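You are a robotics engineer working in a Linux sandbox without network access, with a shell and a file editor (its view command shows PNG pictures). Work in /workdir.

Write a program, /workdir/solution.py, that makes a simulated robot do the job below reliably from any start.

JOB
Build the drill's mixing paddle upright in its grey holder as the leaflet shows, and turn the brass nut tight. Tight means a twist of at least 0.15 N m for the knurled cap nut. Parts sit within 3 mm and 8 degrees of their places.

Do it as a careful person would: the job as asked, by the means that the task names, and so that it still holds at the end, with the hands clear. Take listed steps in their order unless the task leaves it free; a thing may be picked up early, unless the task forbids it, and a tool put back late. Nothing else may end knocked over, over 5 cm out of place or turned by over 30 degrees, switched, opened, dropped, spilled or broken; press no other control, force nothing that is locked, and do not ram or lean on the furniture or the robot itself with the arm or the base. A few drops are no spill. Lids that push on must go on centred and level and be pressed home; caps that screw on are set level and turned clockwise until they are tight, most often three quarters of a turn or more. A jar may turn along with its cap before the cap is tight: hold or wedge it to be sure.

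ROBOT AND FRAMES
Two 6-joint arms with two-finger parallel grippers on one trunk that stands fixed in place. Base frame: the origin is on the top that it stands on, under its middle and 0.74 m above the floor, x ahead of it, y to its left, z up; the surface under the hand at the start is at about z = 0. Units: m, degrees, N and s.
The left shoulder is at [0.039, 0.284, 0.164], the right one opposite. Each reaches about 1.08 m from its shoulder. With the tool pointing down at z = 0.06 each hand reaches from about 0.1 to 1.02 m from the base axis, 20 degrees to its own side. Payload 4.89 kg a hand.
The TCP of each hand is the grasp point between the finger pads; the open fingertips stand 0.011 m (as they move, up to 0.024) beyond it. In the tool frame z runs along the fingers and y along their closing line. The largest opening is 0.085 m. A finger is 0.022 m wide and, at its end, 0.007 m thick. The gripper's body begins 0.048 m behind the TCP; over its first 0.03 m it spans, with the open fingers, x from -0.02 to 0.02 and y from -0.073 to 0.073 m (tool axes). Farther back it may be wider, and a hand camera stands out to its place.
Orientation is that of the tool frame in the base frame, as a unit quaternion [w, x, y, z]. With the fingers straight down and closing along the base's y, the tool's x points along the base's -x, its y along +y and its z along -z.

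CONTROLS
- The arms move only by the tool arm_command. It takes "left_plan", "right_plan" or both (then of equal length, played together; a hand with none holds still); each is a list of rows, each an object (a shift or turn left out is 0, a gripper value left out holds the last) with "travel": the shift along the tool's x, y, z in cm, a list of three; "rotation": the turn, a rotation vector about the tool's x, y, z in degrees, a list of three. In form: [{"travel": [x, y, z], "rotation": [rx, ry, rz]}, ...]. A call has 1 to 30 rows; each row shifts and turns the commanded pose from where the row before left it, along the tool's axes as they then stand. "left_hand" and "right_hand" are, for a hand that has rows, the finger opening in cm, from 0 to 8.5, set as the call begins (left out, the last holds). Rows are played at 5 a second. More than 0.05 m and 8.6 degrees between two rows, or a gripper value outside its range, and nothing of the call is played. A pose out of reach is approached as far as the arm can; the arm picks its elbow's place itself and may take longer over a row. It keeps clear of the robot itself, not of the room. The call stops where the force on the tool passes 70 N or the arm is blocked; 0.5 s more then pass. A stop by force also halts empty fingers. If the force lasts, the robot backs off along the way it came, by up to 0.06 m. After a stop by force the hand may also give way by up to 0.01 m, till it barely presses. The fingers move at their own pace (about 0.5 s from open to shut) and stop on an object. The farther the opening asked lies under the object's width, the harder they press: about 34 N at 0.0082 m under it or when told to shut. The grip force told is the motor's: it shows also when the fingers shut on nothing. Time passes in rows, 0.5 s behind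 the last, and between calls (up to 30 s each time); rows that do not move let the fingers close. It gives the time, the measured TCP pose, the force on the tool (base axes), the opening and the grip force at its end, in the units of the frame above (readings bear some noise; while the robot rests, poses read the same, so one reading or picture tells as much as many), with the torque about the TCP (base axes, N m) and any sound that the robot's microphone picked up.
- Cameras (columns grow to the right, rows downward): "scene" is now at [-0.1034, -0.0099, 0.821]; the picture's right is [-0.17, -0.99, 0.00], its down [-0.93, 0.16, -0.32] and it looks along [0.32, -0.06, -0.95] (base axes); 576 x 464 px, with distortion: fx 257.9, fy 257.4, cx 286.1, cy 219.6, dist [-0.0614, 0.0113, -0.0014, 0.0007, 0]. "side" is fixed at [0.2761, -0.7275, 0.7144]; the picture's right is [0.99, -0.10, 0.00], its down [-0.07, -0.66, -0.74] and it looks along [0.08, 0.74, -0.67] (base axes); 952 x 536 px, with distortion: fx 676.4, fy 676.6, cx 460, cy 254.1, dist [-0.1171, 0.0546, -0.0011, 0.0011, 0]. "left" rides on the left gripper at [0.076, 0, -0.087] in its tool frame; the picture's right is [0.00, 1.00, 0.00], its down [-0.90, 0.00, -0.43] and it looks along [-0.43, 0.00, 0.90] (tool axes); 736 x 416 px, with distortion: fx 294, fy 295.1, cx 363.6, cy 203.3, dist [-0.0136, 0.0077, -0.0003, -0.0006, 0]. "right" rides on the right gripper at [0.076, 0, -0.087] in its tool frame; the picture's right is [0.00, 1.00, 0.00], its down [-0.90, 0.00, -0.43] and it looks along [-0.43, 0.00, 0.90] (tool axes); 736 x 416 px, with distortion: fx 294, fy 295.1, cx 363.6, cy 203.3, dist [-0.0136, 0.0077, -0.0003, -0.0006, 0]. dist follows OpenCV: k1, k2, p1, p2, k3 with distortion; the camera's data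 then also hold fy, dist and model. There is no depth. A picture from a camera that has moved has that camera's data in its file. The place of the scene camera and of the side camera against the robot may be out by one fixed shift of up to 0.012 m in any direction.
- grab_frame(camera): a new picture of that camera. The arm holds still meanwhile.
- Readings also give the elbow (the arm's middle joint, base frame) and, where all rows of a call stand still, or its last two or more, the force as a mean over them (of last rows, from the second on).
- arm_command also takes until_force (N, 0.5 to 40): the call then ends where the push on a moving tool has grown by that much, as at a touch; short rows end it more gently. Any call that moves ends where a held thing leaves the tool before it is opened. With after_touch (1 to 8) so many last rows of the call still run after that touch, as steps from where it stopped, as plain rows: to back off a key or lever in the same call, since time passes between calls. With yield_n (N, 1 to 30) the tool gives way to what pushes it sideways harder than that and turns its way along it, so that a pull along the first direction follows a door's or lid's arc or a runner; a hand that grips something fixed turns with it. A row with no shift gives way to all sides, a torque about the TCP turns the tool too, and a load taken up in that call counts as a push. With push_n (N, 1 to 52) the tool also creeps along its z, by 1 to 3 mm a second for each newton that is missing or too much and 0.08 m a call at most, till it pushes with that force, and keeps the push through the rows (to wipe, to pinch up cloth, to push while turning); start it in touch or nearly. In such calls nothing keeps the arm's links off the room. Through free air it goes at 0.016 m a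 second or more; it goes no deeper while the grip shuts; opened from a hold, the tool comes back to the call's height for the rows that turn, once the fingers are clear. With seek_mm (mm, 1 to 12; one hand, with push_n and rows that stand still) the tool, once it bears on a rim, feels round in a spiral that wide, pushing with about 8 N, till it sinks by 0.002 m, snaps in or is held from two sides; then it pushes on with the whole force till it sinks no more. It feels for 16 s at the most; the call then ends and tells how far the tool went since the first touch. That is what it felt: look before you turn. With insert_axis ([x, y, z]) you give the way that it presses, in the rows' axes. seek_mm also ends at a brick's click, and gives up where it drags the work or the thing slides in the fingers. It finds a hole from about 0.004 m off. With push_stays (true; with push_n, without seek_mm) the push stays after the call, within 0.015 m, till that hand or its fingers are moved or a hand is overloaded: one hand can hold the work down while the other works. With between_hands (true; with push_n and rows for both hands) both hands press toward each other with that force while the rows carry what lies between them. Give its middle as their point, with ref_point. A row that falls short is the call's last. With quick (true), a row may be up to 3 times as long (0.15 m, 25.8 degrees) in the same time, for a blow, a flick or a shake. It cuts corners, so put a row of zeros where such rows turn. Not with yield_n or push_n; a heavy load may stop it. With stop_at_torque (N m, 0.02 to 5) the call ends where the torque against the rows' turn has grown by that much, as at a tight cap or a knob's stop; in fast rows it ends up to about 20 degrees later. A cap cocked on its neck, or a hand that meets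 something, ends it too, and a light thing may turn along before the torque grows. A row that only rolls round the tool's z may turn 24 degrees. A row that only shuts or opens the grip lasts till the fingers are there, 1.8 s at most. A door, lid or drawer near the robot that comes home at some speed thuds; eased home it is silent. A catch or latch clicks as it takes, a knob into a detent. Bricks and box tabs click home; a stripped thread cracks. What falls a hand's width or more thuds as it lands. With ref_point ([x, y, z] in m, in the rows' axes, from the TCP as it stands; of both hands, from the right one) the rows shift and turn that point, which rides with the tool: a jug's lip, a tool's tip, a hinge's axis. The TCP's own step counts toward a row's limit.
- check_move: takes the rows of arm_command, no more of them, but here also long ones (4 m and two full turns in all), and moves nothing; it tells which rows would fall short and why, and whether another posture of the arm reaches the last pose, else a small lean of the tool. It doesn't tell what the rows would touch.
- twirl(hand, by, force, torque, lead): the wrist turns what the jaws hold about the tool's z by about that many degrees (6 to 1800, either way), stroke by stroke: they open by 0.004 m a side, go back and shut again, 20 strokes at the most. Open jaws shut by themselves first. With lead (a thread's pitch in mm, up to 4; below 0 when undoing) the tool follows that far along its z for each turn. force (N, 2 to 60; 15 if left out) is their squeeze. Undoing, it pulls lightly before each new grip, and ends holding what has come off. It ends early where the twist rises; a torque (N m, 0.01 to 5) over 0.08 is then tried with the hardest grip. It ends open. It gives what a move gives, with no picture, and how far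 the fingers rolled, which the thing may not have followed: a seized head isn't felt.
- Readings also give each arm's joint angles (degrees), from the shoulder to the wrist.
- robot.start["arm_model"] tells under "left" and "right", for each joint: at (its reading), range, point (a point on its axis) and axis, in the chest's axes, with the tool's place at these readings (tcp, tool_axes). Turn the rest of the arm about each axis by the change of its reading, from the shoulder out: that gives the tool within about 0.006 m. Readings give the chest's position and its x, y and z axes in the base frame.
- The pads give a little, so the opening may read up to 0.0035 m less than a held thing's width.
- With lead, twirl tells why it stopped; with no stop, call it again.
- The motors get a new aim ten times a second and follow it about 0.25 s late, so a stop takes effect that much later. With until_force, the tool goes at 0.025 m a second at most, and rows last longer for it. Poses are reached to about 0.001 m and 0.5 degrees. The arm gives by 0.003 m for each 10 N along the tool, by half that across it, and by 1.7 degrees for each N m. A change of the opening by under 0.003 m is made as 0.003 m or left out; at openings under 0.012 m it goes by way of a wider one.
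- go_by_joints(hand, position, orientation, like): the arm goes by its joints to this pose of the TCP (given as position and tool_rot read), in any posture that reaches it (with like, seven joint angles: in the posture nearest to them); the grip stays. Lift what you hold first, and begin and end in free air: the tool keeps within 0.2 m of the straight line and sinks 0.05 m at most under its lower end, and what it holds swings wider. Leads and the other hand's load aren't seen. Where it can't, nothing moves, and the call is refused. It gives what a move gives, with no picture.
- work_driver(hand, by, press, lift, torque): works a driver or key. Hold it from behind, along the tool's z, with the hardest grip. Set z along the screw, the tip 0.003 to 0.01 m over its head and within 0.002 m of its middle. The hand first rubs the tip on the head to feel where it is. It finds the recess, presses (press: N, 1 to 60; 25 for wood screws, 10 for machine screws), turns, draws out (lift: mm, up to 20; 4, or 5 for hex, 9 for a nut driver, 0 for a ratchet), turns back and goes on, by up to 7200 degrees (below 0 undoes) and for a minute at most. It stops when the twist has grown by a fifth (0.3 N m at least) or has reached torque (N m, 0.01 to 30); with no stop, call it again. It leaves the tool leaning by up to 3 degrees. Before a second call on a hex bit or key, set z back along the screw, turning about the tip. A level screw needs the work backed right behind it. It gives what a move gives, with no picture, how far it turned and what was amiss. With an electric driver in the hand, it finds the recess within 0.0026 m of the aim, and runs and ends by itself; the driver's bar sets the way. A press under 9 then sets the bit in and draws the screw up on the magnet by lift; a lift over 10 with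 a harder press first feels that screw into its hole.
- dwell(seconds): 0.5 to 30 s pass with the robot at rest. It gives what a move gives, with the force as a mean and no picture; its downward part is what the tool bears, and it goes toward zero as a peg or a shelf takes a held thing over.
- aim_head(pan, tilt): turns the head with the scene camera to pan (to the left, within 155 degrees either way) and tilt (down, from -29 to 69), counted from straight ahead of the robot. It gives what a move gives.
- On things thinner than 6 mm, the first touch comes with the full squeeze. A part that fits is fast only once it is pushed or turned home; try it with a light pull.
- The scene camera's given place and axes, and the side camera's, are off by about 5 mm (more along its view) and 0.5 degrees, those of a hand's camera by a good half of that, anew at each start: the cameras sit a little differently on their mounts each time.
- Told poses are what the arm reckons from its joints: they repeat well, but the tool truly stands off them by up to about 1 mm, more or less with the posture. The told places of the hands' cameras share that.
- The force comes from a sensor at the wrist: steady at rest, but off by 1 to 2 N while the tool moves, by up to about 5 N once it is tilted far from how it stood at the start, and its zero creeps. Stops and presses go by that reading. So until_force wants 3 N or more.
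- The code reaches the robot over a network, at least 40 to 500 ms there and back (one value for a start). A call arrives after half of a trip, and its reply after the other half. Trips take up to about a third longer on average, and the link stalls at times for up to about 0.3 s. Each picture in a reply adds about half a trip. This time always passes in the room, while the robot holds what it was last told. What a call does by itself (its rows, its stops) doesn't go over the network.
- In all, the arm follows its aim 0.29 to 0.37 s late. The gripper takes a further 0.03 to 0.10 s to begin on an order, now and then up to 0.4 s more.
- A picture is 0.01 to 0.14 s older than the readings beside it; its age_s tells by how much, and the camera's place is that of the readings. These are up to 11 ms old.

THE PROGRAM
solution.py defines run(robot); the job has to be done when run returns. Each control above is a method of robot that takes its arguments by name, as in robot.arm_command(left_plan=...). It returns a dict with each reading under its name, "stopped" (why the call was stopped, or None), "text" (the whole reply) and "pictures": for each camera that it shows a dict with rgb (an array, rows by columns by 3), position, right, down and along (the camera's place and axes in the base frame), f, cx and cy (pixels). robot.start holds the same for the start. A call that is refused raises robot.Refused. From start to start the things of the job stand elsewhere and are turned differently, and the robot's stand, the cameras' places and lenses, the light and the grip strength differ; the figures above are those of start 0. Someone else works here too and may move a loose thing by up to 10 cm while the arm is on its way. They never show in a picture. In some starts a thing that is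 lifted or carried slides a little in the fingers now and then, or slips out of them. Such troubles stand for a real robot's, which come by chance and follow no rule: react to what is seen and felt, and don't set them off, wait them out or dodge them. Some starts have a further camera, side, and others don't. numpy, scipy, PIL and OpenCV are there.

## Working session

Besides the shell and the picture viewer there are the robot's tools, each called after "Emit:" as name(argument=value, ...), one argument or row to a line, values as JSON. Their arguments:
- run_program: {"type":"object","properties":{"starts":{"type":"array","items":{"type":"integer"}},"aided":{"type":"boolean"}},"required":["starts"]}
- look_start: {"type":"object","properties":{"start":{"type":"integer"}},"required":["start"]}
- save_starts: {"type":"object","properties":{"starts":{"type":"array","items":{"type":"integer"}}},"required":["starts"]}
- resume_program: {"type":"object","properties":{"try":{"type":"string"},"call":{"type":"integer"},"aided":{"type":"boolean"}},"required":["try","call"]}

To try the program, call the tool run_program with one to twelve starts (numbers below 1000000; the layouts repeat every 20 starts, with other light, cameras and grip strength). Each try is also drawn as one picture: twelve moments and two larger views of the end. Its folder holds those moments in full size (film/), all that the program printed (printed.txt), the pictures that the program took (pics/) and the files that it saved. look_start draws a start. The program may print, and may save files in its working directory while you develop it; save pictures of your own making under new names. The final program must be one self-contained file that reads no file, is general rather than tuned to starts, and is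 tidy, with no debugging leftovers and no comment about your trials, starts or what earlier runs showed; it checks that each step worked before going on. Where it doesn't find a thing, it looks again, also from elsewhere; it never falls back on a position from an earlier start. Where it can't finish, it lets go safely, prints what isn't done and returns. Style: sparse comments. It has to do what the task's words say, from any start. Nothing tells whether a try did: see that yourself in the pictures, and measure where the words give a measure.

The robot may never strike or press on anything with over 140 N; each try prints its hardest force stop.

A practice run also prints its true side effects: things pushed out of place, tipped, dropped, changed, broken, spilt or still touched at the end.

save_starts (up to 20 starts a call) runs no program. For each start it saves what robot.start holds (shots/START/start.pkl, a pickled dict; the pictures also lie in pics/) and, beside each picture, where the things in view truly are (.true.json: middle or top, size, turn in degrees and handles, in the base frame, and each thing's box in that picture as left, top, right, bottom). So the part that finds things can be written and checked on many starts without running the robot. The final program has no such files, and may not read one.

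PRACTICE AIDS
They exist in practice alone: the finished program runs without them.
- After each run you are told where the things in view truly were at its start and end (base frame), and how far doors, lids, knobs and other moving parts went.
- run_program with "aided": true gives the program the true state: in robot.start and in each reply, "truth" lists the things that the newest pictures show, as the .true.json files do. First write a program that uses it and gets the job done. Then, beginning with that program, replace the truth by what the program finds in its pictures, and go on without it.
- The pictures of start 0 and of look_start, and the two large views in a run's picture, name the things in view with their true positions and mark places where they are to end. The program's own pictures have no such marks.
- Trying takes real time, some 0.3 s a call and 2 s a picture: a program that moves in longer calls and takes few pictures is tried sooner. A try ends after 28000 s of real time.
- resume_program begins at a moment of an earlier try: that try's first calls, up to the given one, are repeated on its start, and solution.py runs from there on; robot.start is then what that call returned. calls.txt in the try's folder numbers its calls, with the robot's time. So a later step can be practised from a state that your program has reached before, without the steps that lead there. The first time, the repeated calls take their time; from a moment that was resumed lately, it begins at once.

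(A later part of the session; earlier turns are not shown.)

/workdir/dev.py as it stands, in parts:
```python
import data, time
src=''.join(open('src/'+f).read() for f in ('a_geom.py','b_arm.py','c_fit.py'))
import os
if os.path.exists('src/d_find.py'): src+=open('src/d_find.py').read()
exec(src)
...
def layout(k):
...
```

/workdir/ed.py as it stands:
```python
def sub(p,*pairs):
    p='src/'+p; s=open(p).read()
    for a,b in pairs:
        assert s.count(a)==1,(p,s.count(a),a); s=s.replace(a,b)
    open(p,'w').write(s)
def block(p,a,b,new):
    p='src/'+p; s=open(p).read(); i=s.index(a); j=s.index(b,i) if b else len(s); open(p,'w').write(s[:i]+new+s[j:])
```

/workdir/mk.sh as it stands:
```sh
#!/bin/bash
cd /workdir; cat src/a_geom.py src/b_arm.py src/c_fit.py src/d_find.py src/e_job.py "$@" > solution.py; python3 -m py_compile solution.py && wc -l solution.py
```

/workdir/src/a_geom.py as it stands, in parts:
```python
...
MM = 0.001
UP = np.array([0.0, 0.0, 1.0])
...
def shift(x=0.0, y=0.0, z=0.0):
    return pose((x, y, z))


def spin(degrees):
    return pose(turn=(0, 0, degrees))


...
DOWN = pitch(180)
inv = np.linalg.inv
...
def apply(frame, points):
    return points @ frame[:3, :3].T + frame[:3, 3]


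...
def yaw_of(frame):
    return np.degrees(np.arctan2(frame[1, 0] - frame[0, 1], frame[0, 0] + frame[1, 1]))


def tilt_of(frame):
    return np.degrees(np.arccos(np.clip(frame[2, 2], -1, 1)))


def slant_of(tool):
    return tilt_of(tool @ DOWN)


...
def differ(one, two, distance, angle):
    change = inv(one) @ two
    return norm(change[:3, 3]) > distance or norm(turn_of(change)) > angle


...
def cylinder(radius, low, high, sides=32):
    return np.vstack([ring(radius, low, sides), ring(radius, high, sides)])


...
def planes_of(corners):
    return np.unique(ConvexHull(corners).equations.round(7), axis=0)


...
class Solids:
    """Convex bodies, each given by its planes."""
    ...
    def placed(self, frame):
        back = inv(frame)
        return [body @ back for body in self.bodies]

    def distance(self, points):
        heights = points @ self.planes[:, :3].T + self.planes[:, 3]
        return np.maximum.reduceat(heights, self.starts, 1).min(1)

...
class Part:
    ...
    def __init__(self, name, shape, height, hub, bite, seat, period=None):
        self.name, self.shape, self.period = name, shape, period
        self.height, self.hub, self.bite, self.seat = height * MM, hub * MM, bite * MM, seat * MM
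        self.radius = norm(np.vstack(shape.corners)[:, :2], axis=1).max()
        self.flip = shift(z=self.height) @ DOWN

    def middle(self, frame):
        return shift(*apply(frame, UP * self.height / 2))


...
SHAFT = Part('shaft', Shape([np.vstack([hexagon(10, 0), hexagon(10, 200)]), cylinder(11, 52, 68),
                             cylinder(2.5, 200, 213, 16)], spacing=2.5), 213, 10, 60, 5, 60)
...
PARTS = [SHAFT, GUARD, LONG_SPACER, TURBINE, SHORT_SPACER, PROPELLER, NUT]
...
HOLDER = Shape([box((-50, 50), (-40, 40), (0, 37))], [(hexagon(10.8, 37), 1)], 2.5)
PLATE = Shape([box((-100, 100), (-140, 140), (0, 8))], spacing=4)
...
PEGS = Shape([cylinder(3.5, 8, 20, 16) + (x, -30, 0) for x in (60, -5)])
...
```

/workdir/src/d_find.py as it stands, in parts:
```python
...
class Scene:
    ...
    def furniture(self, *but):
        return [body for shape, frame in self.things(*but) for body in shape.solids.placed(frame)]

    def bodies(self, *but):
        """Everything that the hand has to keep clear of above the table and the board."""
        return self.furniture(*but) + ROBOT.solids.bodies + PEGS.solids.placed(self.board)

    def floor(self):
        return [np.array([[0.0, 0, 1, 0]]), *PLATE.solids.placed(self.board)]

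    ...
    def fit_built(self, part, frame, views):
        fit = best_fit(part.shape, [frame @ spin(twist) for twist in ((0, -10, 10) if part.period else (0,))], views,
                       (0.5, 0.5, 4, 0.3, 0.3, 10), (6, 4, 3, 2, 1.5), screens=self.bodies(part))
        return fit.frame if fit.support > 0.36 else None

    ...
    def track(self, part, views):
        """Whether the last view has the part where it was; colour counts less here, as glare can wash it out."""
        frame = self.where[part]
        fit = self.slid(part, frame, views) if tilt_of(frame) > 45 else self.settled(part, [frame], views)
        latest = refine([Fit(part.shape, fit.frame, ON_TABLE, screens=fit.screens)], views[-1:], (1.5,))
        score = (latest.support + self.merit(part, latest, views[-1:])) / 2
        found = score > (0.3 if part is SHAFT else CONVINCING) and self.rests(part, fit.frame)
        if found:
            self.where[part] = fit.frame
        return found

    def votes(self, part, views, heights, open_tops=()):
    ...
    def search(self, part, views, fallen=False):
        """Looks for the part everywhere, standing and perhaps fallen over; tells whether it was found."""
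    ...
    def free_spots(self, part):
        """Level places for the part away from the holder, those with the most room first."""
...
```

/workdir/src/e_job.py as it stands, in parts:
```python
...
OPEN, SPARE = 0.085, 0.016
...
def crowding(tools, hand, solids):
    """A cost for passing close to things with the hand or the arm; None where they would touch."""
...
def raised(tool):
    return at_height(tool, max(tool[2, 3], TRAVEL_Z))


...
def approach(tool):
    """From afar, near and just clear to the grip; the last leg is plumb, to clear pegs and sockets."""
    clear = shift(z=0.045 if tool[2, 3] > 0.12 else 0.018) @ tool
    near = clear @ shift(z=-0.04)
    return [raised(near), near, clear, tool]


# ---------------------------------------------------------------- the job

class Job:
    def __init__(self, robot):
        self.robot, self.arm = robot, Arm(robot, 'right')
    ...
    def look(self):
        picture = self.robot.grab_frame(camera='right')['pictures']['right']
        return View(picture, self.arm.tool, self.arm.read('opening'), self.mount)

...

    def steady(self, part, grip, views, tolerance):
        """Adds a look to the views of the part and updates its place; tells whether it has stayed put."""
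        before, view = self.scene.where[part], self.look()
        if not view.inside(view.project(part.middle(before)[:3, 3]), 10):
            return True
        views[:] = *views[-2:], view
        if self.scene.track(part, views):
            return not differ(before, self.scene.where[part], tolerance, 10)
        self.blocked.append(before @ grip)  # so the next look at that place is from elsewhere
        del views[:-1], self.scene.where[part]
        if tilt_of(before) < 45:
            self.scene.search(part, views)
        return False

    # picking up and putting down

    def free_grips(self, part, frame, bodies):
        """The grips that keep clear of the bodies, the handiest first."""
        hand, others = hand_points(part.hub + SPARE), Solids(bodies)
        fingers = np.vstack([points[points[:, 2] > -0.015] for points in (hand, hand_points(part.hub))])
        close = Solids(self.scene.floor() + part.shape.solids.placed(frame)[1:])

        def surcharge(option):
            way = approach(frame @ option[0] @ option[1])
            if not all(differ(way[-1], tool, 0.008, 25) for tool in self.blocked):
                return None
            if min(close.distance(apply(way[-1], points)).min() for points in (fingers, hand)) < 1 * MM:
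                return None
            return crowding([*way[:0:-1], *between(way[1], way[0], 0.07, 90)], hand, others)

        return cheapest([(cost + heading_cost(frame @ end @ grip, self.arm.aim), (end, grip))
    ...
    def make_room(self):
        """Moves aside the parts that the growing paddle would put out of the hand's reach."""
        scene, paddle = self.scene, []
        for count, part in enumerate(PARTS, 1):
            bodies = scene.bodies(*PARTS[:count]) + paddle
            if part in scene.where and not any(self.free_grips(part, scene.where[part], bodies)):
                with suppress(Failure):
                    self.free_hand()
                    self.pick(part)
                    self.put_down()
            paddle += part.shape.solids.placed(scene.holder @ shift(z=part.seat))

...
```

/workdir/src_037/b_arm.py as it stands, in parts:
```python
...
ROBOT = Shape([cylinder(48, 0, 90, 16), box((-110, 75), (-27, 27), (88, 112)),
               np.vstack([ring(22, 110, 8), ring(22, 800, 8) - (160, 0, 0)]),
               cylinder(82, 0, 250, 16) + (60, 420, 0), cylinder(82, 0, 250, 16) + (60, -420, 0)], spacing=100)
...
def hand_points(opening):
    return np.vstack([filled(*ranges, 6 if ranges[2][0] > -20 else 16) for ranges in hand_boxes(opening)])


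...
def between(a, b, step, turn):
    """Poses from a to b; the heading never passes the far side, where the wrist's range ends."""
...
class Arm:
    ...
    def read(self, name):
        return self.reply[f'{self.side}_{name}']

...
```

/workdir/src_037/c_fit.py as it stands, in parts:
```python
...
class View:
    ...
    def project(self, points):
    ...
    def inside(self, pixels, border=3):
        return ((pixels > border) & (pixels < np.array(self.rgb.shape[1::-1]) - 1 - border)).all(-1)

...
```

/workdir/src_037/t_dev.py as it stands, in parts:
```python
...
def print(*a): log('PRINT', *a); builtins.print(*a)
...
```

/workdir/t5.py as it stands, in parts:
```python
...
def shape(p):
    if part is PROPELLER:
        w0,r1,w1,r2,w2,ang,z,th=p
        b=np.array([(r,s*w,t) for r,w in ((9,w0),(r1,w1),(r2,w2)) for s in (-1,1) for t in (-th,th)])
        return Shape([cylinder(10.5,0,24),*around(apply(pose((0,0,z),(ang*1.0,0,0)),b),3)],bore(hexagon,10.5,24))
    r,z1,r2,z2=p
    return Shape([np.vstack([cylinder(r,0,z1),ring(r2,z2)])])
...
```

Emit:
run_program(
  starts=[300,301,302,303,304,305,306,307,308,309,310,311],
)

```text
start 300: the program ran to its end; ended at 476 s after 259 calls; force stops 0; side effects: none; picture: runs/041_start300/film.png
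truly, at the start (base frame, m): paddle holder middle [0.207, -0.211, 0.019], turned -161.0 degrees; paddle shaft middle [0.225, -0.03, 0.114], turned -90.0 degrees; splash guard middle [0.22, 0.171, 0.019], turned -151.0 degrees; long spacer middle [0.23, 0.045, 0.031], turned -90.0 degrees; six-blade turbine middle [0.084, 0.16, 0.02], turned -172.0 degrees; short spacer middle [0.129, 0.015, 0.018], turned -177.0 degrees; three-blade propeller middle [0.14, 0.065, 0.02], turned 8.0 degrees; knurled cap nut middle [0.153, -0.056, 0.017], turned 76.0 degrees; paddle leaflet middle [0.445, 0.029, 0.133], turned -90.0 degrees
truly, at the end (base frame, m): paddle holder middle [0.207, -0.211, 0.019], turned -161.0 degrees; splash guard middle [0.207, -0.211, 0.084], turned -157.0 degrees; long spacer middle [0.207, -0.211, 0.118], turned -93.0 degrees; six-blade turbine middle [0.207, -0.211, 0.152], turned -161.0 degrees; short spacer middle [0.206, -0.211, 0.174], turned -174.0 degrees; three-blade propeller middle [0.207, -0.208, 0.196], turned 79.0 degrees; knurled cap nut middle [0.207, -0.211, 0.218], turned 82.0 degrees; paddle leaflet middle [0.445, 0.029, 0.133], turned -90.0 degrees; paddle parts board middle [0.17, 0.075, 0.02], turned -90.0 degrees
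The paddle is built and its nut is tight.

start 301: the program ran to its end; ended at 512 s after 267 calls; force stops 0; side effects: none; picture: runs/041_start301/film.png
truly, at the start (base frame, m): paddle holder middle [0.2, -0.211, 0.019], turned 135.0 degrees; paddle shaft middle [0.225, -0.03, 0.114], turned -90.0 degrees; splash guard middle [0.197, 0.194, 0.019], turned 135.0 degrees; long spacer middle [0.23, 0.045, 0.031], turned -90.0 degrees; six-blade turbine middle [0.075, 0.177, 0.02], turned 137.0 degrees; short spacer middle [0.166, -0.032, 0.018], turned -156.0 degrees; three-blade propeller middle [0.137, 0.069, 0.02], turned 38.0 degrees; knurled cap nut middle [0.102, -0.063, 0.017], turned -98.0 degrees; paddle leaflet middle [0.414, 0.089, 0.133], turned -89.0 degrees
truly, at the end (base frame, m): paddle holder middle [0.2, -0.211, 0.019], turned 135.0 degrees; paddle shaft middle [0.2, -0.21, 0.111], turned -105.0 degrees; splash guard middle [0.2, -0.21, 0.084], turned 135.0 degrees; long spacer middle [0.199, -0.21, 0.118], turned -98.0 degrees; six-blade turbine middle [0.2, -0.21, 0.152], turned 135.0 degrees; short spacer middle [0.2, -0.21, 0.174], turned -130.0 degrees; three-blade propeller middle [0.203, -0.209, 0.196], turned 15.0 degrees; knurled cap nut middle [0.2, -0.21, 0.218], turned -68.0 degrees; paddle parts board middle [0.17, 0.075, 0.02], turned -90.0 degrees; paddle leaflet middle [0.414, 0.089, 0.133], turned -89.0 degrees
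cap nut: it has to be stood up and taken from above
The paddle is built and its nut is tight.

start 302: the program ran to its end; ended at 525 s after 242 calls; force stops 0; side effects: none; picture: runs/041_start302/film.png
truly, at the start (base frame, m): paddle holder middle [0.147, -0.213, 0.019], turned 17.0 degrees; paddle shaft middle [0.225, -0.03, 0.114], turned -90.0 degrees; splash guard middle [0.21, 0.15, 0.019], turned -90.0 degrees; long spacer middle [0.26, 0.017, 0.031], turned -177.0 degrees; six-blade turbine middle [0.079, 0.264, 0.012], turned 177.0 degrees; short spacer middle [0.145, -0.015, 0.018], turned 106.0 degrees; three-blade propeller middle [0.105, 0.077, 0.02], turned -70.0 degrees; knurled cap nut middle [0.128, -0.094, 0.009], turned -45.0 degrees; paddle leaflet middle [0.452, 0.061, 0.133], turned -84.0 degrees
truly, at the end (base frame, m): paddle holder middle [0.147, -0.213, 0.019], turned 17.0 degrees; paddle shaft middle [0.147, -0.214, 0.111], turned -102.0 degrees; splash guard middle [0.147, -0.214, 0.084], turned -83.0 degrees; long spacer middle [0.147, -0.214, 0.118], turned -174.0 degrees; six-blade turbine middle [0.147, -0.214, 0.152], turned -163.0 degrees; short spacer middle [0.147, -0.214, 0.174], turned 109.0 degrees; three-blade propeller middle [0.146, -0.217, 0.196], turned -101.0 degrees; knurled cap nut middle [0.147, -0.214, 0.218], turned -47.0 degrees; paddle parts board middle [0.171, 0.075, 0.02], turned -90.0 degrees; paddle leaflet middle [0.452, 0.061, 0.133], turned -84.0 degrees
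The paddle is built and its nut is tight.

start 303: the program ran to its end; ended at 496 s after 257 calls; force stops 0; side effects: none; picture: runs/041_start303/film.png
truly, at the start (base frame, m): paddle holder middle [0.195, -0.188, 0.019], turned -91.0 degrees; paddle shaft middle [0.225, -0.03, 0.114], turned -90.0 degrees; splash guard middle [0.249, 0.231, 0.017], turned -178.0 degrees; long spacer middle [0.23, 0.045, 0.031], turned -90.0 degrees; six-blade turbine middle [0.109, 0.276, 0.012], turned -175.0 degrees; short spacer middle [0.162, -0.022, 0.018], turned 179.0 degrees; three-blade propeller middle [0.105, 0.077, 0.02], turned -70.0 degrees; knurled cap nut middle [0.079, -0.106, 0.009], turned 99.0 degrees; paddle leaflet middle [0.458, 0.088, 0.133], turned -97.0 degrees
truly, at the end (base frame, m): paddle holder middle [0.194, -0.188, 0.019], turned -91.0 degrees; paddle shaft middle [0.194, -0.188, 0.111], turned -90.0 degrees; splash guard middle [0.195, -0.187, 0.084], turned -176.0 degrees; long spacer middle [0.194, -0.188, 0.118], turned -83.0 degrees; six-blade turbine middle [0.194, -0.188, 0.152], turned 148.0 degrees; short spacer middle [0.195, -0.188, 0.174], turned -149.0 degrees; three-blade propeller middle [0.194, -0.191, 0.196], turned -91.0 degrees; knurled cap nut middle [0.194, -0.188, 0.218], turned 154.0 degrees; paddle parts board middle [0.17, 0.075, 0.02], turned -90.0 degrees; paddle leaflet middle [0.458, 0.088, 0.133], turned -97.0 degrees
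short spacer: the fingers missed the short spacer
The paddle is built and its nut is tight.

start 304: the program ran to its end; ended at 520 s after 253 calls; force stops 0; side effects: none; picture: runs/041_start304/film.png
truly, at the start (base frame, m): paddle holder middle [0.179, -0.195, 0.019], turned -72.0 degrees; paddle shaft middle [0.225, -0.03, 0.114], turned -90.0 degrees; splash guard middle [0.203, 0.212, 0.019], turned 146.0 degrees; long spacer middle [0.23, 0.045, 0.031], turned -90.0 degrees; six-blade turbine middle [0.041, 0.177, 0.012], turned -147.0 degrees; short spacer middle [0.105, 0.015, 0.018], turned -174.0 degrees; three-blade propeller middle [0.177, 0.086, 0.02], turned 104.0 degrees; knurled cap nut middle [0.171, 0.002, 0.017], turned 100.0 degrees; paddle leaflet middle [0.456, 0.052, 0.133], turned -102.0 degrees
truly, at the end (base frame, m): paddle holder middle [0.179, -0.195, 0.019], turned -72.0 degrees; paddle shaft middle [0.179, -0.195, 0.111], turned -70.0 degrees; splash guard middle [0.178, -0.195, 0.084], turned 155.0 degrees; long spacer middle [0.178, -0.195, 0.118], turned -87.0 degrees; six-blade turbine middle [0.178, -0.195, 0.152], turned -131.0 degrees; short spacer middle [0.178, -0.195, 0.174], turned -138.0 degrees; three-blade propeller middle [0.181, -0.192, 0.196], turned 47.0 degrees; knurled cap nut middle [0.179, -0.195, 0.218], turned -152.0 degrees; paddle parts board middle [0.17, 0.075, 0.02], turned -90.0 degrees; paddle leaflet middle [0.456, 0.052, 0.133], turned -102.0 degrees
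The paddle is built and its nut is tight.

start 305: the program ran to its end; ended at 477 s after 245 calls; force stops 0; side effects: none; picture: runs/041_start305/film.png
truly, at the start (base frame, m): paddle holder middle [0.145, -0.183, 0.019], turned 19.0 degrees; paddle shaft middle [0.225, -0.03, 0.114], turned -90.0 degrees; splash guard middle [0.254, 0.143, 0.019], turned 93.0 degrees; long spacer middle [0.248, 0.02, 0.031], turned -54.0 degrees; six-blade turbine middle [0.066, 0.27, 0.012], turned 133.0 degrees; short spacer middle [0.111, -0.102, 0.01], turned 163.0 degrees; three-blade propeller middle [0.131, 0.07, 0.02], turned 100.0 degrees; knurled cap nut middle [0.093, 0.017, 0.017], turned -18.0 degrees; paddle leaflet middle [0.459, 0.066, 0.133], turned -97.0 degrees
truly, at the end (base frame, m): paddle holder middle [0.145, -0.183, 0.019], turned 19.0 degrees; paddle shaft middle [0.145, -0.182, 0.111], turned -100.0 degrees; splash guard middle [0.145, -0.182, 0.084], turned 97.0 degrees; long spacer middle [0.145, -0.182, 0.118], turned -73.0 degrees; six-blade turbine middle [0.145, -0.182, 0.152], turned 139.0 degrees; short spacer middle [0.145, -0.182, 0.174], turned 139.0 degrees; three-blade propeller middle [0.143, -0.18, 0.196], turned 140.0 degrees; knurled cap nut middle [0.145, -0.182, 0.218], turned 17.0 degrees; paddle parts board middle [0.17, 0.075, 0.02], turned -90.0 degrees; paddle leaflet middle [0.459, 0.066, 0.133], turned -97.0 degrees
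The paddle is built and its nut is tight.

start 306: the program ran to its end; ended at 979 s after 583 calls; force stops 0; side effects: none; picture: runs/041_start306/film.png
truly, at the start (base frame, m): paddle holder middle [0.158, -0.178, 0.019], turned -132.0 degrees; paddle shaft middle [0.225, -0.03, 0.114], turned -90.0 degrees; splash guard middle [0.253, 0.221, 0.018], turned 59.0 degrees; long spacer middle [0.256, 0.019, 0.031], turned 38.0 degrees; six-blade turbine middle [0.058, 0.154, 0.018], turned -159.0 degrees; short spacer middle [0.167, -0.021, 0.018], turned 113.0 degrees; three-blade propeller middle [0.19, 0.061, 0.02], turned -108.0 degrees; knurled cap nut middle [0.113, -0.079, 0.009], turned -130.0 degrees; paddle leaflet middle [0.442, 0.044, 0.133], turned -90.0 degrees
truly, at the end (base frame, m): paddle holder middle [0.158, -0.178, 0.019], turned -132.0 degrees; paddle shaft middle [0.154, -0.194, 0.135], turned -71.0 degrees; splash guard middle [0.154, -0.19, 0.108], turned 61.0 degrees; long spacer middle [0.153, -0.196, 0.141], turned 50.0 degrees; six-blade turbine middle [0.152, -0.201, 0.175], turned 169.0 degrees; short spacer middle [0.151, -0.205, 0.196], turned 163.0 degrees; three-blade propeller middle [0.148, -0.21, 0.218], turned -126.0 degrees; knurled cap nut middle [0.13, 0.189, 0.017], turned 124.0 degrees; paddle leaflet middle [0.442, 0.044, 0.133], turned -90.0 degrees; paddle parts board middle [0.17, 0.075, 0.02], turned -90.0 degrees
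propeller: the fingers missed the propeller
cap nut: the holder was not where it had been
cap nut: the holder was not where it had been
cap nut: the holder was not where it had been
cap nut: the holder was not where it had been
cap nut: the holder was not where it had been
cap nut: it does not go on
cap nut: the holder was not where it had been
cap nut: the holder was not where it had been
Stopped: the cap nut could not be put on. Not done: cap nut, tightening the nut

start 307: the program ran to its end; ended at 466 s after 243 calls; force stops 0; side effects: none; picture: runs/041_start307/film.png
truly, at the start (base frame, m): paddle holder middle [0.198, -0.061, 0.019], turned 150.0 degrees; paddle shaft middle [0.225, 0.07, 0.114], turned -90.0 degrees; splash guard middle [0.249, 0.225, 0.019], turned 101.0 degrees; long spacer middle [0.306, 0.117, 0.023], turned 136.0 degrees; six-blade turbine middle [0.193, 0.331, 0.017], turned -155.0 degrees; short spacer middle [0.165, 0.145, 0.018], turned -90.0 degrees; three-blade propeller middle [0.105, 0.177, 0.02], turned -70.0 degrees; knurled cap nut middle [0.168, 0.101, 0.017], turned -58.0 degrees; paddle leaflet middle [0.446, 0.192, 0.133], turned -90.0 degrees; paddle parts board middle [0.17, 0.175, 0.02], turned -90.0 degrees
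truly, at the end (base frame, m): paddle holder middle [0.198, -0.061, 0.019], turned 150.0 degrees; paddle shaft middle [0.198, -0.062, 0.111], turned -90.0 degrees; splash guard middle [0.197, -0.061, 0.084], turned 96.0 degrees; long spacer middle [0.197, -0.062, 0.118], turned 118.0 degrees; six-blade turbine middle [0.198, -0.062, 0.152], turned 148.0 degrees; short spacer middle [0.198, -0.062, 0.174], turned -93.0 degrees; three-blade propeller middle [0.198, -0.065, 0.196], turned -90.0 degrees; knurled cap nut middle [0.198, -0.062, 0.218], turned -30.0 degrees; paddle parts board middle [0.17, 0.175, 0.02], turned -90.0 degrees; paddle leaflet middle [0.446, 0.192, 0.133], turned -90.0 degrees
The paddle is built and its nut is tight.

start 308: the program ran to its end; ended at 578 s after 252 calls; force stops 0; side effects: none; picture: runs/041_start308/film.png
truly, at the start (base frame, m): paddle holder middle [0.19, -0.189, 0.019], turned 100.0 degrees; paddle shaft middle [0.225, -0.03, 0.114], turned -90.0 degrees; splash guard middle [0.209, 0.268, 0.011], turned 2.0 degrees; long spacer middle [0.23, 0.045, 0.031], turned -90.0 degrees; six-blade turbine middle [0.057, 0.154, 0.017], turned 161.0 degrees; short spacer middle [0.167, -0.013, 0.018], turned -91.0 degrees; three-blade propeller middle [0.105, 0.077, 0.02], turned -70.0 degrees; knurled cap nut middle [0.14, 0.023, 0.017], turned 5.0 degrees; paddle leaflet middle [0.454, 0.023, 0.133], turned -95.0 degrees
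truly, at the end (base frame, m): paddle holder middle [0.19, -0.189, 0.019], turned 100.0 degrees; paddle shaft middle [0.19, -0.189, 0.111], turned -80.0 degrees; splash guard middle [0.19, -0.189, 0.084], turned -1.0 degrees; long spacer middle [0.19, -0.189, 0.118], turned -80.0 degrees; six-blade turbine middle [0.19, -0.189, 0.152], turned 160.0 degrees; short spacer middle [0.19, -0.189, 0.174], turned -79.0 degrees; three-blade propeller middle [0.193, -0.19, 0.196], turned -19.0 degrees; knurled cap nut middle [0.19, -0.189, 0.218], turned -1.0 degrees; paddle leaflet middle [0.454, 0.023, 0.133], turned -95.0 degrees; paddle parts board middle [0.17, 0.075, 0.02], turned -90.0 degrees
The paddle is built and its nut is tight.

start 309: the program ran to its end; ended at 452 s after 242 calls; force stops 0; side effects: none; picture: runs/041_start309/film.png
truly, at the start (base frame, m): paddle holder middle [0.141, -0.137, 0.019], turned 42.0 degrees; paddle shaft middle [0.225, 0.02, 0.114], turned -90.0 degrees; splash guard middle [0.211, 0.257, 0.019], turned 15.0 degrees; long spacer middle [0.23, 0.095, 0.031], turned -90.0 degrees; short spacer middle [0.159, -0.009, 0.018], turned 131.0 degrees; three-blade propeller middle [0.148, 0.124, 0.02], turned -105.0 degrees; knurled cap nut middle [0.166, 0.04, 0.017], turned -164.0 degrees; paddle leaflet middle [0.412, 0.11, 0.133], turned -91.0 degrees; paddle parts board middle [0.17, 0.125, 0.02], turned -90.0 degrees
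truly, at the end (base frame, m): paddle holder middle [0.141, -0.137, 0.019], turned 42.0 degrees; paddle shaft middle [0.141, -0.137, 0.111], turned -78.0 degrees; splash guard middle [0.141, -0.137, 0.084], turned 11.0 degrees; long spacer middle [0.142, -0.137, 0.118], turned -92.0 degrees; six-blade turbine middle [0.142, -0.137, 0.152], turned 162.0 degrees; short spacer middle [0.142, -0.137, 0.174], turned 123.0 degrees; three-blade propeller middle [0.142, -0.14, 0.196], turned -76.0 degrees; knurled cap nut middle [0.141, -0.137, 0.218], turned 107.0 degrees; paddle parts board middle [0.17, 0.125, 0.02], turned -90.0 degrees; paddle leaflet middle [0.412, 0.11, 0.133], turned -91.0 degrees
The paddle is built and its nut is tight.

start 310: the program ran to its end; ended at 524 s after 242 calls; force stops 0; side effects: none; picture: runs/041_start310/film.png
truly, at the start (base frame, m): paddle holder middle [0.194, -0.179, 0.019], turned -106.0 degrees; paddle shaft middle [0.225, -0.03, 0.114], turned -90.0 degrees; splash guard middle [0.243, 0.146, 0.019], turned -11.0 degrees; long spacer middle [0.23, 0.045, 0.031], turned -90.0 degrees; six-blade turbine middle [0.101, 0.243, 0.012], turned -126.0 degrees; short spacer middle [0.165, 0.045, 0.018], turned -90.0 degrees; three-blade propeller middle [0.105, 0.077, 0.02], turned -70.0 degrees; knurled cap nut middle [0.143, -0.009, 0.017], turned 70.0 degrees; paddle leaflet middle [0.439, 0.074, 0.133], turned -84.0 degrees
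truly, at the end (base frame, m): paddle holder middle [0.194, -0.179, 0.019], turned -106.0 degrees; paddle shaft middle [0.194, -0.179, 0.111], turned -104.0 degrees; splash guard middle [0.194, -0.179, 0.084], turned -17.0 degrees; long spacer middle [0.194, -0.179, 0.118], turned -84.0 degrees; six-blade turbine middle [0.194, -0.179, 0.152], turned -106.0 degrees; short spacer middle [0.194, -0.179, 0.174], turned -89.0 degrees; three-blade propeller middle [0.193, -0.182, 0.196], turned -104.0 degrees; knurled cap nut middle [0.194, -0.179, 0.218], turned 109.0 degrees; paddle parts board middle [0.17, 0.075, 0.02], turned -90.0 degrees; paddle leaflet middle [0.439, 0.074, 0.133], turned -84.0 degrees
The paddle is built and its nut is tight.

start 311: the program ran to its end; ended at 553 s after 262 calls; force stops 0; side effects: none; picture: runs/041_start311/film.png
truly, at the start (base frame, m): paddle holder middle [0.19, -0.183, 0.019], turned -101.0 degrees; paddle shaft middle [0.225, -0.03, 0.114], turned -90.0 degrees; splash guard middle [0.238, 0.202, 0.019], turned -123.0 degrees; long spacer middle [0.234, 0.017, 0.031], turned -178.0 degrees; six-blade turbine middle [0.058, 0.183, 0.018], turned -175.0 degrees; short spacer middle [0.163, -0.007, 0.018], turned -138.0 degrees; three-blade propeller middle [0.121, 0.088, 0.02], turned -153.0 degrees; knurled cap nut middle [0.081, -0.156, 0.009], turned -43.0 degrees; paddle leaflet middle [0.454, 0.034, 0.133], turned -93.0 degrees
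truly, at the end (base frame, m): paddle holder middle [0.19, -0.183, 0.019], turned -101.0 degrees; paddle shaft middle [0.19, -0.183, 0.111], turned -101.0 degrees; splash guard middle [0.19, -0.183, 0.084], turned -111.0 degrees; long spacer middle [0.19, -0.183, 0.118], turned 169.0 degrees; six-blade turbine middle [0.19, -0.183, 0.152], turned -162.0 degrees; short spacer middle [0.19, -0.183, 0.174], turned 179.0 degrees; three-blade propeller middle [0.189, -0.186, 0.196], turned -101.0 degrees; knurled cap nut middle [0.19, -0.183, 0.218], turned -117.0 degrees; paddle leaflet middle [0.454, 0.034, 0.133], turned -93.0 degrees; paddle parts board middle [0.17, 0.075, 0.02], turned -90.0 degrees
The paddle is built and its nut is tight.
```

```bash
cd /workdir && awk '/plan_pick == cap nut/{f++} f==1' runs/041_start306/log.txt | head -40 | cut -c1-230; echo; grep -B22 "plan_pick == cap nut" runs/041_start306/log.txt | head -24 | cut -c1-200
```

```text
plan_pick == cap nut lean 8 z 32.3
   #225 t327  {'right_hand': 4.2} [112.8 -87.5 300. ] tilt 8.0 yaw 90.9 F [0.7, -0.5, 0.1] M [0.06, 0.07, -0.01] op 0.0423 
   #226 look 47
track cap nut True c [113.3 -80.    9. ] yaw 2.2 tilt 0.0 | 
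   #227 t330   [112.8 -87.1  90.5] tilt 8.0 yaw 92.2 F [0.6, 0.2, 0.7] M [-0.03, 0.08, -0.02] op 0.0423 
   #228 look 48
track cap nut True c [113.1 -79.7   9. ] yaw 4.9 tilt 0.0 | 
   #229 t334  {'until_force': 6} [112.1 -81.1  32.2] tilt 7.9 yaw 95.0 F [0.6, 0.1, 0.6] M [-0.03, 0.08, 0.0] op 0.0423 
   #230 t335  {'right_hand': 0} [112.  -81.2  32.3] tilt 7.9 yaw 95.0 F [0.5, 0.2, 0.5] M [-0.05, 0.05, 0.0] op 0.0252 
   #231 t337   [113.7 -81.3  48.1] tilt 9.0 yaw 94.6 F [0.8, 3.9, -9.3] M [0.45, 0.26, 0.09] op 0.0252 
   #232 t339   [110.9 -85.4 302. ] tilt 7.1 yaw 94.8 F [0.5, 0.3, -0.8] M [-0.05, 0.06, -0.03] op 0.0252 
   #235 t342   [152.8 -80.3 299.6] tilt 8.1 yaw 48.3 F [0.0, -0.1, -0.4] M [0.01, -0.01, -0.01] op 0.0252 
   #236 look 49
  held support 0.61 slid shift [ 0.3  0.1 -1.4] turn [ 2.1 -0.  -0. ]
check_grip c [153.6 -79.2 277.6] yaw -41.9 tilt 2.3 | 
  margin track_holder stack6 0.16
track_holder False [ 158.7 -177.9    0. ] tilt 0.0 yaw -131.8 | None
   #239 t345   [129.2 187.5 300.3] tilt 5.9 yaw 45.1 F [0.0, -0.1, -0.2] M [0.03, 0.0, -0.02] op 0.0252 
   #240 t352  {'until_force': 4} [129.3 187.6 182.9] tilt 5.8 yaw 45.0 F [0.1, 0.0, -0.2] M [0.02, 0.04, 0.01] op 0.0252 
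   #241 t359  {'until_force': 4} [129.1 187.9  65.4] tilt 5.7 yaw 45.0 F [0.1, 0.0, -0.3] M [0.02, 0.03, 0.0] op 0.0252 
   #242 t362  {'until_force': 4} [129.2 188.5  40.7] tilt 5.8 yaw 45.0 F [0.1, -0.3, 1.4] M [0.03, 0.04, 0.0] op 0.0252 stopped in row 7 (right hand): the force on the tool changed by as much as was asked; the commanded pose now l
   #243 t363  {'right_hand': 4.0} [129.2 188.5  40.7] tilt 5.8 yaw 45.0 F [0.3, 0.0, 0.7] M [-0.01, 0.04, 0.01] op 0.0403 
   #244 t364   [129.4 187.6  60.3] tilt 5.8 yaw 45.0 F [0.2, 0.1, -0.2] M [0.0, 0.03, -0.04] op 0.0403 
   #245 t366   [129.3 187.2 300.9] tilt 5.9 yaw 45.0 F [0.2, -0.2, 0.2] M [0.05, 0.02, -0.01] op 0.0403 
   #247 t372  {'right_hand': 8.5} [200.4 -79.9 338.6] tilt 0.1 yaw -80.0 F [0.0, 0.2, -0.4] M [-0.05, 0.02, -0.01] op 0.0851 
   #248 look 50
   #250 t376  {'right_hand': 8.5} [ 171.  -170.   300.4] tilt 0.1 yaw -0.1 F [0.3, 0.3, -0.4] M [-0.06, 0.05, -0.01] op 0.0851 
   #251 look 51
   #253 t380  {'right_hand': 8.5} [169.8 169.6 330.3] tilt 0.0 yaw -0.1 F [0.0, -0.3, -0.2] M [0.05, 0.01, 0.0] op 0.0851 
   #254 look 52
   #256 t384  {'right_hand': 8.5} [200.3 169.9 280.8] tilt 0.2 yaw 90.2 F [-0.3, -0.5, 0.4] M [0.08, -0.05, 0.0] op 0.0851 
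   #257 look 53
   #259 t388  {'right_hand': 8.5} [240.   99.4 330.6] tilt 0.3 yaw -179.8 F [-0.1, -0.2, -0.3] M [0.02, 0.01, -0.01] op 0.0851 
   #260 look 54
   #262 t391  {'right_hand': 8.5} [ 240.5 -120.3  280.1] tilt 0.0 yaw -179.8 F [0.1, 0.1, 0.2] M [0.0, 0.02, -0.01] op 0.0851 
   #263 look 55
  margin track_holder stack6 0.31
track_holder True [ 158.  -178.4    0. ] tilt 0.0 yaw -131.7 | None
PRINT cap nut: the holder was not where it had been
   #264 t393   [ 240.6 -120.5  300. ] tilt 0.0 yaw -179.8 F [-0.1, -0.2, -0.5] M [0.04, 0.0, -0.02] op 0.0851 

  held support 0.56 steady shift [ 0.1 -0.2  0. ] turn [ 0.1 -0.4 -1.1]
check_grip c [218.3 -98.2 273.2] yaw -12.8 tilt 0.4 | 
  margin track_holder stack5 0.57
track_holder True [ 158.3 -178.3    0. ] tilt 0.0 yaw -131.8 | None
   #211 t307   [ 159.9 -177.1  282.1] tilt 0.4 yaw 9.2 F [-0.2, -0.5, 0.1] M [0.07, -0.02, 0.01] op 0.0206 
   #212 look 45
  held support 0.56 steady shift [0.2 0.1 0.1] turn [ 0.  -0.  -0.2]
check_grip c [ 158.7 -177.3  255.1] yaw -12.0 tilt 0.1 | 
   #213 t308   [ 159.6 -177.5  272.8] tilt 0.5 yaw 9.2 F [-0.2, -0.2, 0.3] M [0.03, -0.02, 0.01] op 0.0206 
   #214 t309   [ 159.9 -178.2  271.8] tilt 0.5 yaw 9.8 F [-0.1, -0.5, 0.4] M [0.07, -0.03, -0.01] op 0.0206 
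   #215 t310   [ 159.8 -178.2  271.8] tilt 0.4 yaw 9.2 F [-0.1, -0.3, 0.5] M [0.04, -0.03, 0.0] op 0.0206 
   #216 t314  {'until_force': 4} [ 159.  -177.7  222.8] tilt 0.4 yaw 9.2 F [0.0, -0.3, 1.3] M [0.03, -0.02, 0.01] op 0.0206 stopped in row 13 (right hand): the force on the tool changed by as much as 
   #217 t316  {'right_hand': 3.5000000000000004} [ 159.3 -177.7  222.8] tilt 0.4 yaw 9.2 F [0.0, -0.1, 0.2] M [0.0, 0.0, 0.01] op 0.0357 
   #218 t317   [ 159.1 -177.7  242.9] tilt 0.4 yaw 9.2 F [0.2, -0.4, -0.3] M [0.04, 0.04, -0.01] op 0.0357 
   #219 t318   [ 158.9 -178.2  300. ] tilt 0.4 yaw 9.2 F [0.1, 0.1, -0.1] M [-0.02, 0.03, -0.02] op 0.0357 
   #221 t320  {'right_hand': 8.5} [ 108.6 -187.1  274.8] tilt 0.3 yaw 9.2 F [0.1, -0.1, 0.4] M [0.01, 0.03, 0.02] op 0.0851 
   #222 look 46
  margin fit_built propeller 0.67
fit_built propeller c [ 158.4 -178.   197. ] yaw -131.0 tilt 0.0 | 
  margin track_holder stack6 0.62
track_holder True [ 158.7 -177.9    0. ] tilt 0.0 yaw -131.8 | None
   #223 t322   [ 108.6 -187.   300.3] tilt 0.3 yaw 9.2 F [0.0, -0.1, -0.1] M [0.0, 0.0, -0.03] op 0.0851 
plan_pick == cap nut lean 8 z 32.3
--
```

View /workdir/runs/041_start306/film.png

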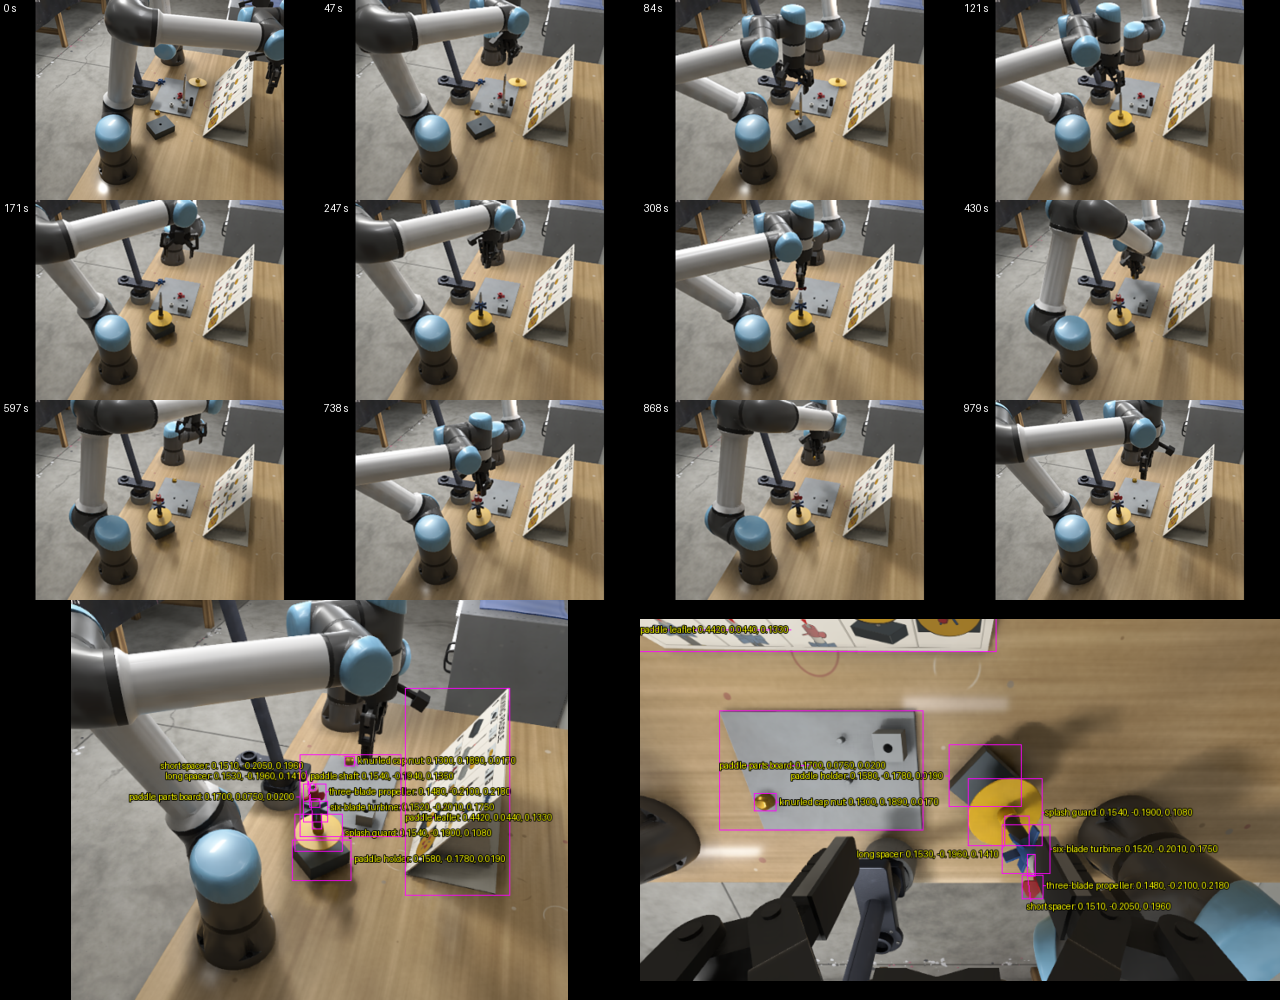

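```bash
cd /workdir && python3 - <<'E'
from ed import *
sub('a_geom.py',
("""        self.flip = shift(z=self.height) @ DOWN
""","""        self.flip = shift(z=self.height) @ DOWN
        self.envelope = Solids([planes_of(cylinder(self.radius + 3 * MM, -15 * MM, self.height, 16))])
"""))
sub('d_find.py',
("""        return self.furniture(*but) + ROBOT.solids.bodies + PEGS.solids.placed(self.board)
""","""        paddle = [part.envelope.placed(frame)[0] for part, frame in self.where.items()
                  if part in (SHAFT, *self.built) and part not in but]
        return self.furniture(*but) + paddle + ROBOT.solids.bodies + PEGS.solids.placed(self.board)
"""),
("screens=self.bodies(part))","screens=self.furniture(part))"),
("""            self.where[part] = fit.frame
        return found
""","""            self.where[part] = fit.frame @ spin(0 if part.period else -yaw_of(inv(frame) @ fit.frame))
        return found
"""))
sub('e_job.py',
("""    return [raised(near), near, clear, tool]
""","""    return [raised(near), near, clear, tool]


def approach_crowding(tool, hand, solids):
    far, near, clear, _ = approach(tool)
    return crowding([tool, clear, near, *between(near, far, 0.07, 90)], hand, solids)
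"""),
("""            way = approach(frame @ option[0] @ option[1])
            if not all(differ(way[-1], tool, 0.008, 25) for tool in self.blocked):
                return None
            if min(close.distance(apply(way[-1], points)).min() for points in (fingers, hand)) < 1 * MM:
                return None
            return crowding([*way[:0:-1], *between(way[1], way[0], 0.07, 90)], hand, others)
""","""            tool = frame @ option[0] @ option[1]
            if not all(differ(tool, tried, 0.008, 25) for tried in self.blocked):
                return None
            if min(close.distance(apply(tool, points)).min() for points in (fingers, hand)) < 1 * MM:
                return None
            return approach_crowding(tool, hand, others)
"""),
("paddle += part.shape.solids.placed(scene.holder @ shift(z=part.seat))","paddle += part.envelope.placed(scene.holder @ shift(z=part.seat))"))
block('e_job.py','    def steady','    # picking up','''    def steady(self, part, grip, views, tolerance):
        """Adds a look to the views of the part and updates its place; tells whether the planned grip still suits."""
        scene, view = self.scene, self.look()
        before = scene.where[part]
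        if not view.inside(view.project(part.middle(before)[:3, 3]), 10):
            return True
        views[:] = *views[-2:], view
        if scene.track(part, views):
            cost = approach_crowding(scene.where[part] @ grip, hand_points(part.hub + SPARE), Solids(scene.bodies(part)))
            return cost is not None and not differ(before, scene.where[part], tolerance, 10)
        self.blocked.append(before @ grip)  # so the next look at that place is from elsewhere
        del views[:-1], scene.where[part]
        if tilt_of(before) < 45:
            scene.search(part, views)
        return False

''')
E
./mk.sh src/t_dev.py; awk 'length>120' src/[a-e]_*.py
cat > t62.py <<'E'
# offline planning over all layouts
import sys
from dev import *
exec(open('src/e_job.py').read())
class A: aim=shift(0.2,-0.15,0.3)@spin(50)@DOWN
def plan(k):
    j=Job.__new__(Job); j.arm=A; j.blocked=[]; j.scene=sc=layout(k); out='%2d '%k; paddle=[]; moved=[]
    for count,part in enumerate(PARTS,1):
        if not any(j.free_grips(part,sc.where[part],sc.bodies(*PARTS[:count])+paddle)):
            g=next(j.free_grips(part,sc.where[part],sc.bodies(part)),None); moved.append(part)
            out+='[move %s %s] '%(part.name,g and round(slant_of(g[1]))); del sc.where[part]; sc.where[part]=next(sc.free_spots(part))
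        paddle+=part.envelope.placed(sc.holder@shift(z=part.seat))
    for part in PARTS:
        f=sc.where[part]; end,g=next(j.free_grips(part,f,sc.bodies(part)))
        c=approach_crowding(f@end@g,hand_points(part.hub+SPARE),Solids(sc.bodies(part)))
        pad=[q.envelope.placed(sc.where[q])[0] for q in sc.built]
        cp=approach_crowding(f@end@g,hand_points(part.hub+SPARE),Solids(pad)) if pad else 0
        out+='| %2.0f %4.1f%s '%(slant_of(g),12-np.sqrt(c*4),'/%4.1f'%(12-np.sqrt(cp*4)) if cp else '     ')
        sc.where[part]=sc.holder@shift(z=part.seat); sc.built.append(part)
    return out
from multiprocessing import Pool
for o in Pool(2).imap(plan,range(20)): print(o,flush=True)
E
python3 t62.py
```

```text
1466 solution.py
            cost = approach_crowding(scene.where[part] @ grip, hand_points(part.hub + SPARE), Solids(scene.bodies(part)))
 0 |  0 12.0      |  0 12.0      |  0 12.0      |  0 12.0      |  8  8.6      |  0 12.0      | 24 12.0      
 1 |  0 12.0      |  0 12.0      |  0 12.0      |  0 12.0      | 16  6.2      |  0 12.0      | 32  9.6/ 9.6 
 2 |  0 12.0      |  0 12.0      |  0 12.0      |  0 12.0      |  8  9.9      |  0  9.5      | 24  8.7      
 3 |  0 12.0      |  0 12.0      |  0 12.0      |  0 12.0      | 16  7.5      |  0  9.5      | 16  2.2/ 8.0 
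 4 |  0 12.0      |  0 12.0      |  0 12.0      |  0 12.0      | 16 10.0      |  0 12.0      |  8  8.7/ 9.6 
 5 |  0 12.0      |  0 12.0      |  0 11.5      |  0 11.8      | 16  3.8/ 3.8 |  0  9.5      | 16  7.6      
 6 [move cap nut 0] |  0 12.0      |  0 12.0      |  0 11.5      |  0 12.0      |  8 10.7/10.7 |  0 12.0      |  0 12.0      
 7 |  0 12.0      |  0 12.0      |  0 12.0      |  0 12.0      |  8 11.3      |  0 12.0      | 16  8.9      
 8 |  0 12.0      |  0 12.0      |  0 12.0      |  0 12.0      | 16  5.1      |  0  9.5      |  8  9.9      
 9 |  0 12.0      |  0 12.0      |  0 12.0      |  8 12.0      |  8 12.0      |  0 11.8      |  8 10.2      
10 |  0 12.0      |  0 12.0      |  0 12.0      |  0 12.0      |  8 12.0      |  0  9.5      | 16  8.6/ 9.8 
11 |  0 12.0      |  0 12.0      |  0 11.8      |  0 12.0      | 16  9.0/ 9.0 |  0  9.5      | 24  7.2/ 7.2 
12 |  0 12.0      |  0 12.0      |  0  6.5/ 6.5 |  0 12.0      | 16  8.5/ 9.2 |  0  9.5      | 16  7.8      
13 |  0 12.0      |  0 12.0      |  0 10.2      |  0 12.0      |  0 10.4      |  0  9.5      | 16 12.0      
14 |  0 12.0      |  0 12.0      |  0 12.0      |  0 12.0      | 16  9.7      |  0  9.5      | 16  6.2/ 6.2 
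15 |  0 12.0      |  0 12.0      |  0 12.0      |  0 12.0      |  8 12.0      |  0  9.5      | 24 11.6/11.6 
16 |  0 12.0      |  0 12.0      |  0 12.0      |  0 12.0      | 16  6.8      |  0  9.5      | 16 10.9/10.9 
17 |  0 12.0      |  0 12.0      |  0 12.0      |  0 12.0      |  8 12.0      |  0  9.5      | 16  5.5/ 6.0 
18 |  0 12.0      |  0 12.0      |  0  6.5/ 6.5 |  0 12.0      |  8 10.7      |  0  9.5      | 24  8.5/12.0 
19 |  0 12.0      |  0 12.0      |  0 11.9      |  0 12.0      | 16  8.1      |  0  9.5      | 40 12.0      
```

```bash
cd /workdir && python3 - <<'E'
from ed import *
sub('e_job.py',
("""            cost = approach_crowding(scene.where[part] @ grip, hand_points(part.hub + SPARE), Solids(scene.bodies(part)))
            return cost is not None and not differ(before, scene.where[part], tolerance, 10)
""","""            now = scene.where[part]
            cost = approach_crowding(now @ grip, hand_points(part.hub + SPARE), Solids(scene.bodies(part)))
            return cost is not None and not differ(before, now, tolerance, 10)
"""))
E
./mk.sh src/t_dev.py; awk 'length>120' src/[a-e]_*.py
cat > t63.py <<'E'
# offline planning over mixed layouts
import sys,copy
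from dev import *
exec(open('src/e_job.py').read())
class A: aim=shift(0.2,-0.15,0.3)@spin(50)@DOWN
LAY=[layout(k) for k in range(20)]; STD=[k for k in range(20) if abs(LAY[k].board[1,3]-0.075)<0.003]
def mixed(seed):
    rng=np.random.default_rng(seed)
    while True:
        sc=copy.copy(LAY[rng.choice(STD)]); sc.built=[]; sc.where={SHAFT:sc.where[SHAFT]}
        sc.holder=shift(*rng.normal(0,0.008,2))@LAY[rng.choice(STD)].holder@spin(rng.uniform(0,360))
        if Solids(PLATE.solids.placed(sc.board)).distance(apply(sc.holder,HOLDER.points)).min()<0.003: continue
        for p in PARTS[1:]:
            for _ in range(40):
                f=LAY[rng.choice(STD)].where[p]
                onpeg=Solids(PEGS.solids.placed(sc.board)).distance(f[None,:3,3]+UP*0.003).min()<0
                if not onpeg: f=shift(*rng.normal(0,0.006,2))@f@spin(rng.uniform(0,360))
                pts=apply(f,p.shape.points); B=sc.furniture()+ROBOT.solids.bodies+([] if onpeg else PEGS.solids.placed(sc.board))
                if Solids(B).distance(pts).min()>0.008 and Solids(sc.floor()).distance(pts).min()>-0.0015: sc.where[p]=f; break
        if len(sc.where)==7: return sc
def plan(k):
    j=Job.__new__(Job); j.arm=A; j.blocked=[]; j.scene=sc=mixed(k); out=''; paddle=[]
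    for count,part in enumerate(PARTS,1):
        if not any(j.free_grips(part,sc.where[part],sc.bodies(*PARTS[:count])+paddle)):
            g=next(j.free_grips(part,sc.where[part],sc.bodies(part)),None)
            out+='[move %s %s %s] '%(part.name,g and round(slant_of(g[1])),sc.where[part][:2,3]*1e3)
            if g: del sc.where[part]; sc.where[part]=next(sc.free_spots(part))
        paddle+=part.envelope.placed(sc.holder@shift(z=part.seat))
    for part in PARTS:
        f=sc.where[part]; g=next(j.free_grips(part,f,sc.bodies(part)),None)
        if g is None: out+=' NOGRIP %s %s holder %s'%(part.name,f[:2,3]*1e3,sc.holder[:2,3]*1e3)
        elif slant_of(g[1])>35: out+=' steep %s'%part.name
        sc.where[part]=sc.holder@shift(z=part.seat); sc.built.append(part)
    return k,out
if __name__=='__main__':
    from multiprocessing import Pool
    for k,o in Pool(2).imap(plan,range(120)):
        if o: print(k,o,flush=True)
E
time python3 t63.py
```

```text
1467 solution.py
2 [move cap nut 8 [114.98 -76.54]] 
3  steep cap nut
4 [move cap nut 0 [107.72 -82.94]] 
5 [move cap nut 8 [109.46 -76.54]] 
14  steep cap nut
20  steep cap nut
25  steep cap nut
27 [move cap nut 8 [ 99.27 -77.66]] 
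37  steep cap nut
39  steep cap nut
41 [move cap nut 0 [125.66 -83.93]] 
42 [move cap nut 8 [101.07 -65.57]] 
44 [move cap nut 8 [109.24 -77.5 ]] 
53 [move cap nut 0 [118.72 -77.95]] 
65 [move cap nut 0 [  77.55 -100.07]] 
73  steep cap nut
82  steep short spacer
84 [move cap nut 8 [104.7  -77.39]] 
85  steep cap nut
91  steep cap nut
92  steep short spacer
Still running in the background as job /tmp/bash_jobs.1000/82b62c4c37f7 (pid 13092).
```

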